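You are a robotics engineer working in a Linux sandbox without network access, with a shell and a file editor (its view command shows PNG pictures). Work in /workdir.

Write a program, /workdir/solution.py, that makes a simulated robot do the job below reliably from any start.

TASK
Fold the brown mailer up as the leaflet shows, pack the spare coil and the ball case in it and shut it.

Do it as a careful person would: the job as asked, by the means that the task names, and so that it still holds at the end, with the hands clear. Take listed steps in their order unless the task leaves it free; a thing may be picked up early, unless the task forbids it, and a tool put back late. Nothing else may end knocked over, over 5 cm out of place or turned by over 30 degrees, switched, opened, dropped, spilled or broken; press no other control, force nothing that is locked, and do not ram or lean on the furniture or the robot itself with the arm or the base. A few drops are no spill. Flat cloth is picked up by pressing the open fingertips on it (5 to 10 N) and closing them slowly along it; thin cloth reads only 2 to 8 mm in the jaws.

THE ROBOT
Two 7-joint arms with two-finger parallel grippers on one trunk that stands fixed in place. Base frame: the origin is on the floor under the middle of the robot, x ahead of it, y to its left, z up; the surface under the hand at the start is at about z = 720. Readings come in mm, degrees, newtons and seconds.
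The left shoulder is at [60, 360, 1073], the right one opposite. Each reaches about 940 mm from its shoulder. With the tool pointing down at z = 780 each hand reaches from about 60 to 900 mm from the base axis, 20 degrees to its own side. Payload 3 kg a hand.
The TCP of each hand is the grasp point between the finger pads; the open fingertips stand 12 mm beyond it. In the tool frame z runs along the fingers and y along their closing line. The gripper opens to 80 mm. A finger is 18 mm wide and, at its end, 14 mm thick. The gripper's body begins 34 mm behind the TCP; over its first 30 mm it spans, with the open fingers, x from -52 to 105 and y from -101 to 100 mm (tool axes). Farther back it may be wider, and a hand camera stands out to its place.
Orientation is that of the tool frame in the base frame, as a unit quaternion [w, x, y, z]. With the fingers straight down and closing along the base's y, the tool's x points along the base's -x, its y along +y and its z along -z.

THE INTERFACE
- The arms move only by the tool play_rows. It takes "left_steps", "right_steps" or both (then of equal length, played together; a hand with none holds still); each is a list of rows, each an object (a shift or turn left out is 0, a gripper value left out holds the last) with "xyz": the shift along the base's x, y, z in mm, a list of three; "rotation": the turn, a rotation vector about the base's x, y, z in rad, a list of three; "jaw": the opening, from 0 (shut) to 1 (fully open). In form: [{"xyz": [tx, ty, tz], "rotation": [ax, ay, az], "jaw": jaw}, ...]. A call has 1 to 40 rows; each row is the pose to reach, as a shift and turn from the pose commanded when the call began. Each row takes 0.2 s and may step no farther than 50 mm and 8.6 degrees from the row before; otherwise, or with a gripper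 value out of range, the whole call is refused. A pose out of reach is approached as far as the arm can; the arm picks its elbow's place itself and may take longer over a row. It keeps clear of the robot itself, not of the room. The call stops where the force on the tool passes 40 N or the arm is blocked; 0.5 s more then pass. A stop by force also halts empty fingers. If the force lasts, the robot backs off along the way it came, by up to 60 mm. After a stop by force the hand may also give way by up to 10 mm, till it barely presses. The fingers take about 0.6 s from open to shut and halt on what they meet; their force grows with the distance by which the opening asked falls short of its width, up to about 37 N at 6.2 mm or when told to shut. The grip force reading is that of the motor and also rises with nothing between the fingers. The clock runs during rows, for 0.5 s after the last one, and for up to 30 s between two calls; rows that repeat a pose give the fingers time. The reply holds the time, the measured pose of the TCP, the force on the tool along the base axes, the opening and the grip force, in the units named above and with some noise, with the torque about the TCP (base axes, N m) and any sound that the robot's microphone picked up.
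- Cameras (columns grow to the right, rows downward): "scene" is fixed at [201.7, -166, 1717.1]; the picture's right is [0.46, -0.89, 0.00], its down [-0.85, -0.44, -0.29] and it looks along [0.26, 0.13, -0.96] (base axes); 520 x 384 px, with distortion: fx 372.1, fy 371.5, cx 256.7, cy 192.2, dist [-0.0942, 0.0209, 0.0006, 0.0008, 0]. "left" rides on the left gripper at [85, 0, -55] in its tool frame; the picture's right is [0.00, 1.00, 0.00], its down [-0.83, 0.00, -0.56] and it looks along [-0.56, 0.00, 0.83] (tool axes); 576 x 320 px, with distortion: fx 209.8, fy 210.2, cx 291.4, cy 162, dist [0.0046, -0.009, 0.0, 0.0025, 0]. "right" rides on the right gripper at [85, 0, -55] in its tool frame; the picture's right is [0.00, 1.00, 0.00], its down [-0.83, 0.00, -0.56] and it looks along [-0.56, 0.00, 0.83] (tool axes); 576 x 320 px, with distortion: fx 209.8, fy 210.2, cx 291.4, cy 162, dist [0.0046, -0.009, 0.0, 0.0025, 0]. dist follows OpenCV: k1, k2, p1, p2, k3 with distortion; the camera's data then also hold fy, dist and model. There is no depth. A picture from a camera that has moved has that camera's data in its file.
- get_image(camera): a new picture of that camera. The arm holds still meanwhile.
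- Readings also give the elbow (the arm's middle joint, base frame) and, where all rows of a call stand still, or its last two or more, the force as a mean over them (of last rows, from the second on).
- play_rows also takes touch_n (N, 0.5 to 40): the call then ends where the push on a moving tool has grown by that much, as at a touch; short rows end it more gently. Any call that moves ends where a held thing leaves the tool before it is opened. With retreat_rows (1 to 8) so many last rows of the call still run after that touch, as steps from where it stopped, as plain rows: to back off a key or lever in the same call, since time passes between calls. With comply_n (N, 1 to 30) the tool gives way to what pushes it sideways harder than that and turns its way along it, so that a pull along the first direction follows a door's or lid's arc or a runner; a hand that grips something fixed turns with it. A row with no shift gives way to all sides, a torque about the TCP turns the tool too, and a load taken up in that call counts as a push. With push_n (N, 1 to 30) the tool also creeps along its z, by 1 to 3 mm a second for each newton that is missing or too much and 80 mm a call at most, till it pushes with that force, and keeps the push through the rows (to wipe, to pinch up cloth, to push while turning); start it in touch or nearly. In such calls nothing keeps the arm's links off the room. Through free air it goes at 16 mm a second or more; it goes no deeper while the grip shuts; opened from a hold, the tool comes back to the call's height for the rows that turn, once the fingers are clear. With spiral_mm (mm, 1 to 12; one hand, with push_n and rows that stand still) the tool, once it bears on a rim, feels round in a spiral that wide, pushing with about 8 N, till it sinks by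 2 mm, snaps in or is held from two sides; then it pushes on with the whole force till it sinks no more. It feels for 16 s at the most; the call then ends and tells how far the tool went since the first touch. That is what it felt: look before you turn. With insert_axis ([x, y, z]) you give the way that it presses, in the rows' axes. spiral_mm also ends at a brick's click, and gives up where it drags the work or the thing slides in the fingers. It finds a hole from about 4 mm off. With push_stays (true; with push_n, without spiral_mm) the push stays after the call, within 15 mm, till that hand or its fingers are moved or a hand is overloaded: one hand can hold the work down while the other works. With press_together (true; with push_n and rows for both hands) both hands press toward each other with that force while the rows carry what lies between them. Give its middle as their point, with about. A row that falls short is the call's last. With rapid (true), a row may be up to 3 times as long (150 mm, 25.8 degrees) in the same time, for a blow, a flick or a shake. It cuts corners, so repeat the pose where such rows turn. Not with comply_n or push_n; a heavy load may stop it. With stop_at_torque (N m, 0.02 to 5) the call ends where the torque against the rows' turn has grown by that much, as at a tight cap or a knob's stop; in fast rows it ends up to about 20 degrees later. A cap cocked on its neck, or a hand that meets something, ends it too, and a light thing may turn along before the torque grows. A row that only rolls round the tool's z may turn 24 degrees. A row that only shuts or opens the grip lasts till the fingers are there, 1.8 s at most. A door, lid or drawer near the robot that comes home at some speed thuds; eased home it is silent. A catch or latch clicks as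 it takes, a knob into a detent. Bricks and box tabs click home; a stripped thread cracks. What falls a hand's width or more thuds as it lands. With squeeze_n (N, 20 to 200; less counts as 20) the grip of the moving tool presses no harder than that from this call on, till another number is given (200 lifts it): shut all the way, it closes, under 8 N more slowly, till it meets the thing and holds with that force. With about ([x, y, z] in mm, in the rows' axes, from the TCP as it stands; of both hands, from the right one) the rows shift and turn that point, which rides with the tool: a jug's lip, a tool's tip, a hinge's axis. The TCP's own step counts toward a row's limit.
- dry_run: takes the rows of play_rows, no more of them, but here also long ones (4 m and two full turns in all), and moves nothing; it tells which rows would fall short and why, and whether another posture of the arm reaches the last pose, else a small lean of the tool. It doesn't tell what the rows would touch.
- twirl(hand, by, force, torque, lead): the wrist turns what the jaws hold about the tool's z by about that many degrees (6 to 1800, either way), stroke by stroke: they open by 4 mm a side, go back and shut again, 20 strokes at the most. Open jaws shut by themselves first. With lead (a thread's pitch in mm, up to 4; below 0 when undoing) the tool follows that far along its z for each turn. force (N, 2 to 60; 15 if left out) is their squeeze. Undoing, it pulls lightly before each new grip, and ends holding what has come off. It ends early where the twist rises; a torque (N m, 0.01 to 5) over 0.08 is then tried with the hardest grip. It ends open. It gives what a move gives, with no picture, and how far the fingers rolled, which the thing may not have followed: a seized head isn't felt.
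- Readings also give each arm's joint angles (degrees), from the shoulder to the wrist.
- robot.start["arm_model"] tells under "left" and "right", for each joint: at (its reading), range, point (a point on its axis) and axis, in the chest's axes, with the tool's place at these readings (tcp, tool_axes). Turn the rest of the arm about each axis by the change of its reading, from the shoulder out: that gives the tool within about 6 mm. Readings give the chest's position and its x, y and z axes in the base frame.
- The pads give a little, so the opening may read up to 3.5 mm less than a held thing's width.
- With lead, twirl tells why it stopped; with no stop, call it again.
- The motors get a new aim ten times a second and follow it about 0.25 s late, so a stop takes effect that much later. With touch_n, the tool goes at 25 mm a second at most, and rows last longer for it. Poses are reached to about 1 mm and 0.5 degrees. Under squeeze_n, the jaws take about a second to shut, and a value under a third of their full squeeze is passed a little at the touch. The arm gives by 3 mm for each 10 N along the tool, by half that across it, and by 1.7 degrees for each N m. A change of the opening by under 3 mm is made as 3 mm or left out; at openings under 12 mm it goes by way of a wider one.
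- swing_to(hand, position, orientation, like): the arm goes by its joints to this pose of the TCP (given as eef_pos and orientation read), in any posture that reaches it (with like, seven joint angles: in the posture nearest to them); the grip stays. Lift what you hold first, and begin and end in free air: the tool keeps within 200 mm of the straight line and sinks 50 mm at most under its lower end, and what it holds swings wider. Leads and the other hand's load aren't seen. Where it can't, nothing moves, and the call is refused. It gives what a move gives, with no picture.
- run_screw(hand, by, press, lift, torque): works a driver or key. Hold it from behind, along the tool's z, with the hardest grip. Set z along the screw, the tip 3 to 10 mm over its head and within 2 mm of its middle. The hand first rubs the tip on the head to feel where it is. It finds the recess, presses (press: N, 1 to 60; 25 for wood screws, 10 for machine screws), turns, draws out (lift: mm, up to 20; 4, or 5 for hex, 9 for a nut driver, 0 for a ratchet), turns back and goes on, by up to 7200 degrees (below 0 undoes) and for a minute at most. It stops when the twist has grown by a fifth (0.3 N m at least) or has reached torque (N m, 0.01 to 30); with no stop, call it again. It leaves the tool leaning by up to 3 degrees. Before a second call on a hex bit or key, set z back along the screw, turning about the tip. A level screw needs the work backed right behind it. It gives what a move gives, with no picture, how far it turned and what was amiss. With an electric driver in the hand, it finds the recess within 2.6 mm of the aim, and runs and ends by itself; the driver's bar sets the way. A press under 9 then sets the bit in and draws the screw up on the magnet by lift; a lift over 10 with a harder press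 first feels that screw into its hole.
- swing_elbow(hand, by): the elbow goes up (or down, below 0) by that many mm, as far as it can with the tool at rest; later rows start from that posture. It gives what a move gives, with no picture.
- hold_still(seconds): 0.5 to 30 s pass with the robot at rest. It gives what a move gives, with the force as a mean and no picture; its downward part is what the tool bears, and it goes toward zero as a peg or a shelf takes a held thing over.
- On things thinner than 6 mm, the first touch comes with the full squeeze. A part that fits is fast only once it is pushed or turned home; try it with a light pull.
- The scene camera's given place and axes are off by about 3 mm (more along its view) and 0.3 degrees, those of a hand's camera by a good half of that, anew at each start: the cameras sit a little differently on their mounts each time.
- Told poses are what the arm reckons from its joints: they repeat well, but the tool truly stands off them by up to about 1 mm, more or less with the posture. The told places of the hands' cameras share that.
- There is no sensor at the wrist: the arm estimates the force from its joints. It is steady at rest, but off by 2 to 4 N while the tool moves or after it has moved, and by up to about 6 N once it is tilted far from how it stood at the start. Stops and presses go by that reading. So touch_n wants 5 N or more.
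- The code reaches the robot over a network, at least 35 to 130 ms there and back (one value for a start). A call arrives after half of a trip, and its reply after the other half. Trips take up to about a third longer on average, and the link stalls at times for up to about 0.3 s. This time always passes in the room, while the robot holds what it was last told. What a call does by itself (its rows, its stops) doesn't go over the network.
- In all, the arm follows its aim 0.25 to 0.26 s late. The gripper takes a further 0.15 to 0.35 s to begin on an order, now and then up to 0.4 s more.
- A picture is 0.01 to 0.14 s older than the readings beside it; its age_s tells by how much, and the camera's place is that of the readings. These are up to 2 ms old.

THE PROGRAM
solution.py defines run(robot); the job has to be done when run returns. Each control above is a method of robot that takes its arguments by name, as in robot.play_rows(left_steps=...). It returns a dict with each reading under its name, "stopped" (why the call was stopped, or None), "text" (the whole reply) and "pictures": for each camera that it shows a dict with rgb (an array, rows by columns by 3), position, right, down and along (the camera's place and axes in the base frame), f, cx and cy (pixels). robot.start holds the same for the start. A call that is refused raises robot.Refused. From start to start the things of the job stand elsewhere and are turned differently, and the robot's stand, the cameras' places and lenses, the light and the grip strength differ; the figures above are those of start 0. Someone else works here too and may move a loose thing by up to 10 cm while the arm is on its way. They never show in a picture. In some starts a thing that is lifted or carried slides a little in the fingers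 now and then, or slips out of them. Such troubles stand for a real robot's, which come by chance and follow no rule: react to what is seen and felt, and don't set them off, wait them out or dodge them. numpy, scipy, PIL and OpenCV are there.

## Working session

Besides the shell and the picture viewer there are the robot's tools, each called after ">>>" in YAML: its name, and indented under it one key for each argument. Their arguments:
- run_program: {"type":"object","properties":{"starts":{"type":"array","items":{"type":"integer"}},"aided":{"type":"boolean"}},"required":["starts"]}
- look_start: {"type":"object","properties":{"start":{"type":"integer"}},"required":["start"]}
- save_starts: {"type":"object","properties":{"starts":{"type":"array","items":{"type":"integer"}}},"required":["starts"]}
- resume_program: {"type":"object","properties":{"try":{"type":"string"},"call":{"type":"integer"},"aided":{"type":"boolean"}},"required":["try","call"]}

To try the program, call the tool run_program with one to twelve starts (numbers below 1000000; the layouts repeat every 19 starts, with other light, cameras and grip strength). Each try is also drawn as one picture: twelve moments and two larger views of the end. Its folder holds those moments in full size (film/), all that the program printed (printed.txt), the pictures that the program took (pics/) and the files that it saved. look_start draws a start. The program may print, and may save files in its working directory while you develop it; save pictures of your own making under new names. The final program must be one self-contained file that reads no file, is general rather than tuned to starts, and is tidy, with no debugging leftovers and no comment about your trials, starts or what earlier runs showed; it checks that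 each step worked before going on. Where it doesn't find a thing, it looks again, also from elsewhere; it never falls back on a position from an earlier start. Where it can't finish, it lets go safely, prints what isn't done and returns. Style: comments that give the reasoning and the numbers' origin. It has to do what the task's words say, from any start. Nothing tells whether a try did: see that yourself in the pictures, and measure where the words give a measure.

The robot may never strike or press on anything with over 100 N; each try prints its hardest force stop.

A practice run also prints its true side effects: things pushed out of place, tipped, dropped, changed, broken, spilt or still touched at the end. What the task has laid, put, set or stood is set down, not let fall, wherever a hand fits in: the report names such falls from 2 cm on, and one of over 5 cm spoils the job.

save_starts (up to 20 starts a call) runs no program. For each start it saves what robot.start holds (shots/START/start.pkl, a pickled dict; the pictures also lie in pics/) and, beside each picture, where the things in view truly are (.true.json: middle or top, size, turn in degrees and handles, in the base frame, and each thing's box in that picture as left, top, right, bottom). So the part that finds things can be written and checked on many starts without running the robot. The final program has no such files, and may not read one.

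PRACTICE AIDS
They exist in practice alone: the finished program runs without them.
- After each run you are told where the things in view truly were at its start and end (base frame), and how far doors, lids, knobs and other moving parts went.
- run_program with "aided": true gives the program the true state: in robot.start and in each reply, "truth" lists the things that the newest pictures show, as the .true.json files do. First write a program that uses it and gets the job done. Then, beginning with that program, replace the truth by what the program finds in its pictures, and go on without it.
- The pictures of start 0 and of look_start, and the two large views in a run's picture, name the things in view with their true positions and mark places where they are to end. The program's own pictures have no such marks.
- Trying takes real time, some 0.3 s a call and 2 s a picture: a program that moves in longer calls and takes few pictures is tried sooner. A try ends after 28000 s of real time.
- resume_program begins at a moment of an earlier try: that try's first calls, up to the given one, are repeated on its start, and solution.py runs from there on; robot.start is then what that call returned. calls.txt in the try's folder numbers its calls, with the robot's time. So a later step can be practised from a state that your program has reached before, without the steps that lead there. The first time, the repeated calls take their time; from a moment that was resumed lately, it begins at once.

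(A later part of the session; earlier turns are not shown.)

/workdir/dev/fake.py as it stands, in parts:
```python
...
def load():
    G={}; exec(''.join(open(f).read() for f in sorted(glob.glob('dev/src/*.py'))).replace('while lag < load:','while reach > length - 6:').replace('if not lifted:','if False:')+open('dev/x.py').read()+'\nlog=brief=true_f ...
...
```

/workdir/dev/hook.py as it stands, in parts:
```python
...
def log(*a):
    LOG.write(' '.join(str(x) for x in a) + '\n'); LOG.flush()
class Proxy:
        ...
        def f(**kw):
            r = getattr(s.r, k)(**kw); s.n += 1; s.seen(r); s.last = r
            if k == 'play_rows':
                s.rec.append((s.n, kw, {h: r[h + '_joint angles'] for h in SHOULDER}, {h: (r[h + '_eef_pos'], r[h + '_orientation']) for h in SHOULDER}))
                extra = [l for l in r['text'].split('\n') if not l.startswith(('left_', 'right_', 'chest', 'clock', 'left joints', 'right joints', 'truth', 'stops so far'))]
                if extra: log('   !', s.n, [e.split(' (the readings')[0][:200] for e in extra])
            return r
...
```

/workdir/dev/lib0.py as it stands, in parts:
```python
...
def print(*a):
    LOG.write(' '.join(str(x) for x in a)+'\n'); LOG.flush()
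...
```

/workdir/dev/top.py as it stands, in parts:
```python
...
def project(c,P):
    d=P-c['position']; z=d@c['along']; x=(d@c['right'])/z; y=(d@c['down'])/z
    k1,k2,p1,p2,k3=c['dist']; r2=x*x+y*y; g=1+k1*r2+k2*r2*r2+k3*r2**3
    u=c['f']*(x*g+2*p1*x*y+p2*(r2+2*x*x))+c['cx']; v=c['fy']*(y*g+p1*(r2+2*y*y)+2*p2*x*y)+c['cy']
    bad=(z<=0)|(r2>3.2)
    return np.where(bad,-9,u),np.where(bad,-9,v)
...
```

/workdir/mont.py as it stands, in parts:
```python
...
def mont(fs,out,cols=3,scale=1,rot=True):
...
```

View /workdir/a.png

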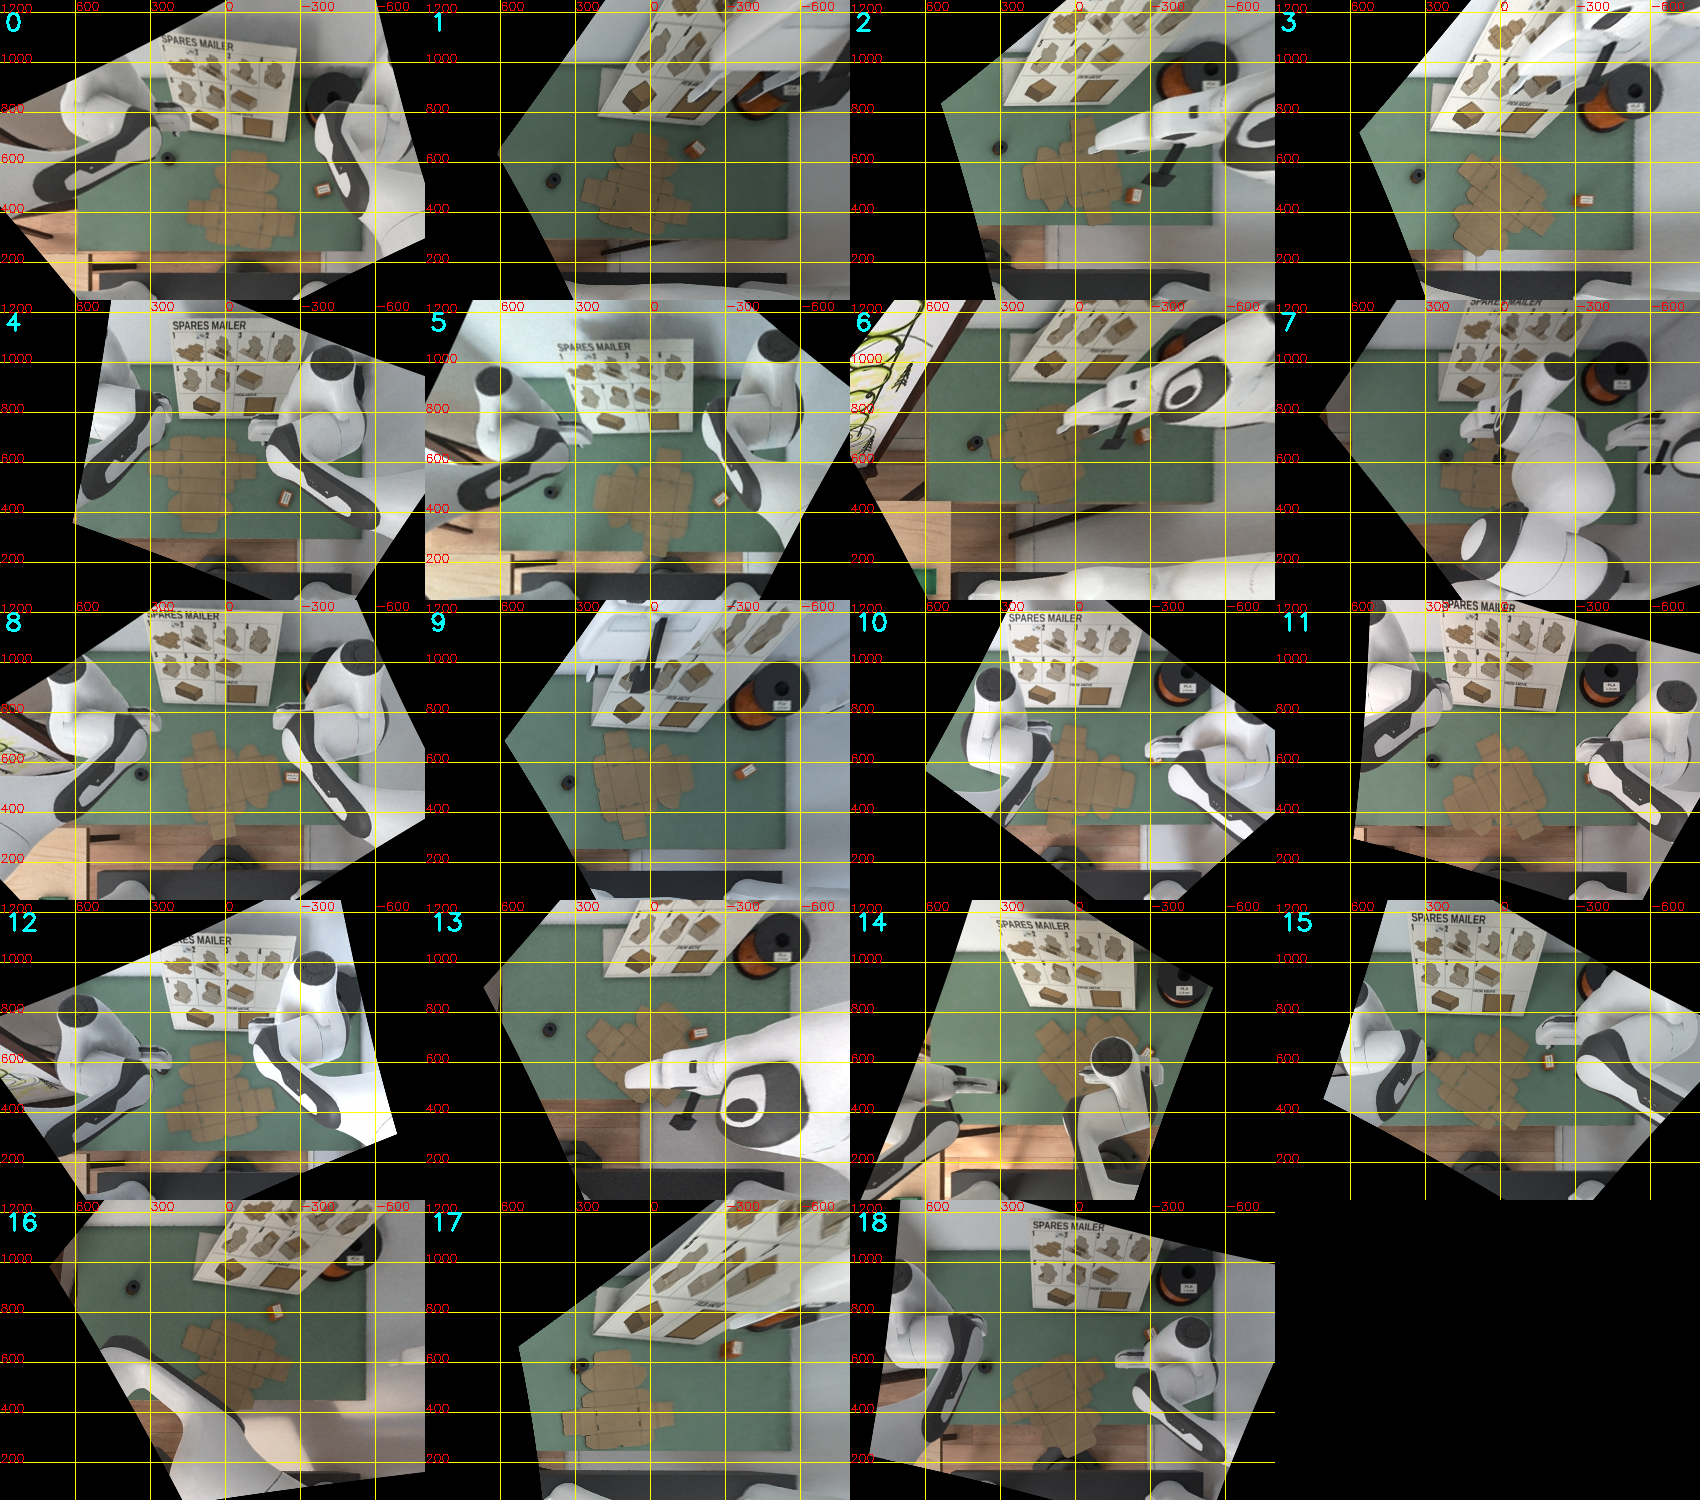

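```bash
cd /workdir && cat > dev/data.py <<'E'
import json,pickle,glob,sys,numpy as np,cv2
def start(i):
    s=pickle.load(open(f'shots/{i}/start.pkl','rb')); T={}
    for c in ('scene','left','right'):
        d=json.load(open(f'shots/{i}/pics/000_{c}.true.json'))
        for t in (d['things'] if isinstance(d,dict) else d): T[t['name']]=t
    return s,T
def src():
    G={}; exec(''.join(open(f).read() for f in sorted(glob.glob('dev/src/*.py'))),G); return G
E
python3 - <<'E'
import sys; sys.path.insert(0,'dev'); from data import *; from top import project
np.set_printoptions(precision=2,suppress=True,linewidth=200)
rng=np.random.default_rng(0); tiles=[]
for i in range(19):
    s,T=start(i); m=T['brown mailer']; a=np.radians(m['yaw']); R=np.array([[np.cos(a),-np.sin(a)],[np.sin(a),np.cos(a)]])
    row=[]
    for c in ('scene','left','right'):
        p=s['pictures'][c]; im=p['rgb'].astype(float)
        def col(P):
            u,v=project(p,P); k=(u>0)&(v>0)&(u<im.shape[1]-1)&(v<im.shape[0]-1)
            return im[v[k].round().astype(int),u[k].round().astype(int)]
        B=col(np.c_[rng.uniform((-70,-100),(70,250),(400,2))@R.T+m['centre'][:2],np.full(400,722.)])
        G=col(np.c_[rng.uniform((460,-400),(700,450),(2000,2)),np.full(2000,720.)]); G=G[G[:,1]>G[:,0]*1.12]; B=B[B[:,0]>B[:,1]*1.1]
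        if len(B)<20 or len(G)<20: continue
        g,b=np.median(G,0),np.median(B,0); f=lambda x:np.log(x[...,[0,2]]/x[...,[1]])
        print(i,c[0],g.astype(int),b.astype(int),'tab',f(g),'sd',f(G).std(0),'card-tab',f(b)-f(g),'v',round(np.log(b[1]/g[1]),2))
    for n in ('spare coil','ball case'):
        for c in ('scene','left' if n[0]=='s' else 'right'):
            p=s['pictures'][c]; X,Y=np.meshgrid(np.arange(60,-60,-1.),np.arange(60,-60,-1.),indexing='ij')
            u,v=project(p,np.stack([X+T[n]['centre'][0],Y+T[n]['centre'][1],X*0+738],-1)); row.append(cv2.remap(p['rgb'],u.astype('f4'),v.astype('f4'),cv2.INTER_CUBIC))
    tiles.append(np.hstack(row))
tiles+= [tiles[0]*0]*2
cv2.imwrite('m1.png',np.vstack([np.hstack(tiles[r*3:r*3+3]) for r in range(7)])[...,::-1])
E
```

```text
0 s [ 94 113  97] [131 111  83] tab [-0.18 -0.15] sd [0.01 0.01] card-tab [ 0.35 -0.14] v -0.02
0 l [103 126 109] [135 117  88] tab [-0.2  -0.14] sd [0.01 0.01] card-tab [ 0.34 -0.14] v -0.07
0 r [ 85 100  88] [117  97  75] tab [-0.16 -0.13] sd [0.02 0.02] card-tab [ 0.35 -0.13] v -0.03
1 s [61 77 66] [88 75 56] tab [-0.23 -0.15] sd [0.02 0.02] card-tab [ 0.39 -0.14] v -0.03
1 l [ 86 108  95] [116 101  76] tab [-0.23 -0.13] sd [0.02 0.02] card-tab [ 0.37 -0.15] v -0.07
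1 r [ 90 111  99] [128 109  84] tab [-0.21 -0.11] sd [0.02 0.01] card-tab [ 0.37 -0.15] v -0.02
2 s [ 94 118 102] [119 104  80] tab [-0.23 -0.15] sd [0.02 0.02] card-tab [ 0.36 -0.12] v -0.13
2 l [ 84 102  86] [106  89  65] tab [-0.19 -0.17] sd [0.01 0.01] card-tab [ 0.37 -0.14] v -0.14
2 r [71 88 74] [103  88  65] tab [-0.21 -0.17] sd [0.01 0.01] card-tab [ 0.37 -0.13] v 0.0
3 s [ 97 119 106] [134 116  89] tab [-0.2  -0.12] sd [0.02 0.01] card-tab [ 0.35 -0.15] v -0.03
3 r [111 143 130] [151 137 109] tab [-0.26 -0.1 ] sd [0.01 0.01] card-tab [ 0.35 -0.13] v -0.05
4 s [ 83 102  90] [120 104  81] tab [-0.21 -0.13] sd [0.03 0.02] card-tab [ 0.35 -0.12] v 0.02
4 l [ 85 106  94] [123 106  82] tab [-0.22 -0.12] sd [0.02 0.01] card-tab [ 0.37 -0.14] v 0.0
4 r [82 99 85] [120 101  76] tab [-0.19 -0.15] sd [0.01 0.01] card-tab [ 0.36 -0.13] v 0.02
5 s [ 92 119 105] [122 109  86] tab [-0.26 -0.13] sd [0.04 0.03] card-tab [ 0.37 -0.11] v -0.09
5 l [ 92 121 110] [112 101  80] tab [-0.27 -0.1 ] sd [0.02 0.01] card-tab [ 0.38 -0.14] v -0.18
5 r [ 84 102  91] [113  94  73] tab [-0.19 -0.11] sd [0.01 0.01] card-tab [ 0.38 -0.14] v -0.08
6 s [77 93 80] [112  95  71] tab [-0.19 -0.15] sd [0.02 0.01] card-tab [ 0.35 -0.14] v 0.02
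6 l [ 97 117 100] [127 106  79] tab [-0.19 -0.16] sd [0.02 0.02] card-tab [ 0.37 -0.14] v -0.1
6 r [77 91 78] [117  96  72] tab [-0.17 -0.15] sd [0.01 0.01] card-tab [ 0.36 -0.13] v 0.05
7 s [ 83 101  90] [103  87  68] tab [-0.2  -0.12] sd [0.02 0.02] card-tab [ 0.37 -0.13] v -0.15
7 l [103 123 107] [134 112  86] tab [-0.18 -0.14] sd [0.01 0.01] card-tab [ 0.36 -0.12] v -0.09
7 r [ 88 113 103] [127 113  90] tab [-0.24 -0.09] sd [0.05 0.02] card-tab [ 0.36 -0.13] v 0.0
8 s [ 99 121 108] [129 112  87] tab [-0.2  -0.11] sd [0.02 0.02] card-tab [ 0.34 -0.14] v -0.08
8 l [ 90 108  92] [118  98  74] tab [-0.18 -0.16] sd [0.02 0.02] card-tab [ 0.37 -0.12] v -0.1
8 r [ 84 107  98] [121 108  85] tab [-0.24 -0.09] sd [0.02 0.01] card-tab [ 0.36 -0.15] v 0.01
9 s [ 76 100  93] [113 101  83] tab [-0.27 -0.07] sd [0.03 0.03] card-tab [ 0.39 -0.12] v 0.01
9 l [ 96 118 105] [117 100  79] tab [-0.21 -0.12] sd [0.02 0.02] card-tab [ 0.36 -0.12] v -0.16
9 r [ 84 111 105] [122 110  90] tab [-0.28 -0.06] sd [0.03 0.02] card-tab [ 0.38 -0.15] v -0.01
10 s [ 99 122 111] [139 119  94] tab [-0.21 -0.09] sd [0.02 0.01] card-tab [ 0.36 -0.14] v -0.02
10 l [111 137 123] [143 125  99] tab [-0.21 -0.11] sd [0.01 0.01] card-tab [ 0.34 -0.13] v -0.09
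10 r [ 96 119 108] [138 119  95] tab [-0.21 -0.1 ] sd [0.02 0.01] card-tab [ 0.36 -0.13] v 0.0
11 s [103 120 106] [136 112  87] tab [-0.15 -0.12] sd [0.01 0.01] card-tab [ 0.35 -0.13] v -0.07
11 l [ 88 110 101] [120 104  84] tab [-0.22 -0.09] sd [0.02 0.01] card-tab [ 0.37 -0.13] v -0.06
11 r [ 86 109 100] [122 107  86] tab [-0.24 -0.09] sd [0.02 0.01] card-tab [ 0.37 -0.13] v -0.02
12 s [ 97 121 111] [131 115  92] tab [-0.22 -0.09] sd [0.03 0.02] card-tab [ 0.35 -0.14] v -0.05
12 l [ 98 125 115] [131 117  94] tab [-0.24 -0.08] sd [0.02 0.02] card-tab [ 0.36 -0.14] v -0.07
12 r [ 90 114 104] [129 113  90] tab [-0.24 -0.09] sd [0.02 0.02] card-tab [ 0.37 -0.14] v -0.01
13 s [ 96 118 105] [124 106  83] tab [-0.21 -0.12] sd [0.02 0.02] card-tab [ 0.36 -0.13] v -0.11
13 l [ 92 110  96] [118  98  76] tab [-0.18 -0.14] sd [0.01 0.01] card-tab [ 0.36 -0.12] v -0.12
13 r [ 84 110 100] [120 108  86] tab [-0.27 -0.1 ] sd [0.02 0.01] card-tab [ 0.38 -0.13] v -0.02
14 s [110 131 111] [125 105  77] tab [-0.17 -0.17] sd [0.01 0.01] card-tab [ 0.35 -0.14] v -0.22
14 l [109 128 104] [124 102  72] tab [-0.16 -0.21] sd [0.02 0.02] card-tab [ 0.36 -0.14] v -0.23
14 r [ 95 116 101] [123 104  78] tab [-0.2  -0.14] sd [0.01 0.01] card-tab [ 0.37 -0.15] v -0.11
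15 s [ 82 103  92] [118 104  81] tab [-0.23 -0.11] sd [0.02 0.02] card-tab [ 0.35 -0.14] v 0.01
15 l [ 88 112  98] [121 107  82] tab [-0.24 -0.13] sd [0.02 0.02] card-tab [ 0.36 -0.13] v -0.05
15 r [ 81 103  92] [113 100  77] tab [-0.24 -0.11] sd [0.02 0.02] card-tab [ 0.36 -0.15] v -0.03
16 s [73 88 76] [97 80 60] tab [-0.19 -0.15] sd [0.02 0.02] card-tab [ 0.38 -0.14] v -0.1
16 r [ 93 109  94] [117  96  71] tab [-0.16 -0.15] sd [0.02 0.02] card-tab [ 0.36 -0.15] v -0.13
17 s [ 90 112 100] [132 116  90] tab [-0.22 -0.11] sd [0.02 0.02] card-tab [ 0.35 -0.14] v 0.04
17 l [103 124 108] [147 124  95] tab [-0.19 -0.14] sd [0.01 0.01] card-tab [ 0.36 -0.13] v 0.0
17 r [ 91 114 102] [132 115  90] tab [-0.23 -0.11] sd [0.02 0.01] card-tab [ 0.36 -0.13] v 0.01
18 s [77 94 84] [110  93  72] tab [-0.2  -0.11] sd [0.02 0.02] card-tab [ 0.37 -0.14] v -0.01
18 r [ 82 103  95] [121 106  86] tab [-0.23 -0.08] sd [0.02 0.01] card-tab [ 0.36 -0.13] v 0.03
```

View /workdir/m1.png

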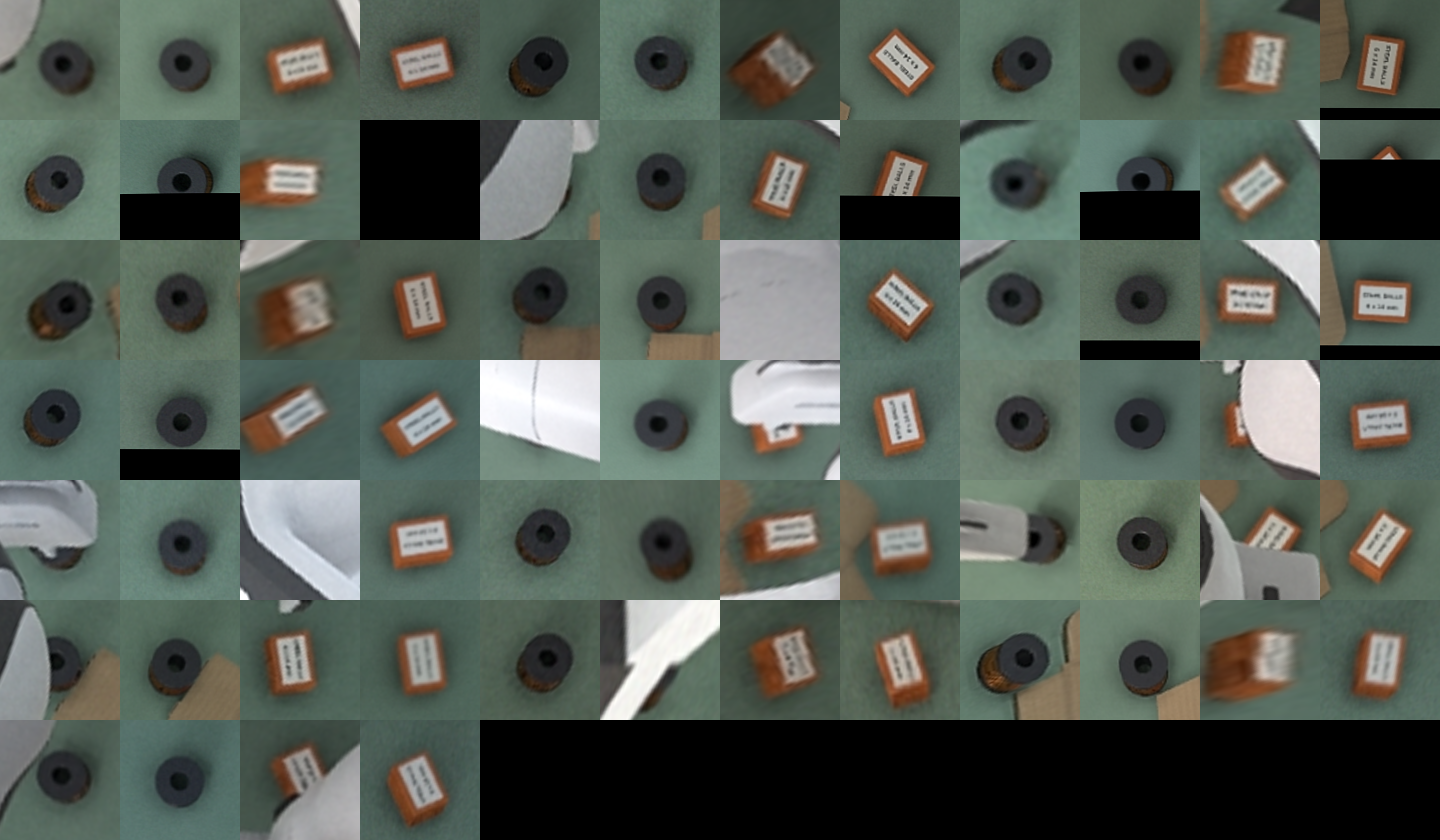

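```bash
cd /workdir && python3 - <<'E'
import glob; from mont import mont
fs=sorted(glob.glob('runs/051*/pics/*_left.png')+glob.glob('runs/051*/pics/*_right.png'))+sorted(glob.glob('runs/052*/pics/*_left.png')+glob.glob('runs/052*/pics/*_right.png'))[-5:]+sorted(glob.glob('runs/050*/pics/*_left.png'))[-2:]
print(len(fs),fs); mont(fs[-18:],'m1.png',3,1)
E
cat runs/051_start7/pics/082_left.json
```

```text
17 ['runs/051_start7/pics/082_left.png', 'runs/051_start7/pics/107_left.png', 'runs/051_start7/pics/130_left.png', 'runs/051_start7/pics/146_left.png', 'runs/051_start7/pics/161_left.png', 'runs/051_start7/pics/176_left.png', 'runs/051_start7/pics/188_left.png', 'runs/051_start7/pics/226_right.png', 'runs/051_start7/pics/232_right.png', 'runs/051_start7/pics/266_left.png', 'runs/052_start7/pics/303_left.png', 'runs/052_start7/pics/309_right.png', 'runs/052_start7/pics/325_left.png', 'runs/052_start7/pics/331_left.png', 'runs/052_start7/pics/342_left.png', 'runs/050_start7/pics/047_left.png', 'runs/050_start7/pics/079_left.png']
{"position": [472.9, 332.4, 964.2], "right": [0.7652, 0.6439, 0.0028], "down": [0.5303, -0.6326, 0.5645], "along": [0.3651, -0.4305, -0.8254], "f": 209.8, "cx": 291.4, "cy": 162.0, "fy": 210.2, "dist": [0.0046, -0.009, 0.0, 0.0025, 0], "model": "radial", "age_s": 0.045}
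```

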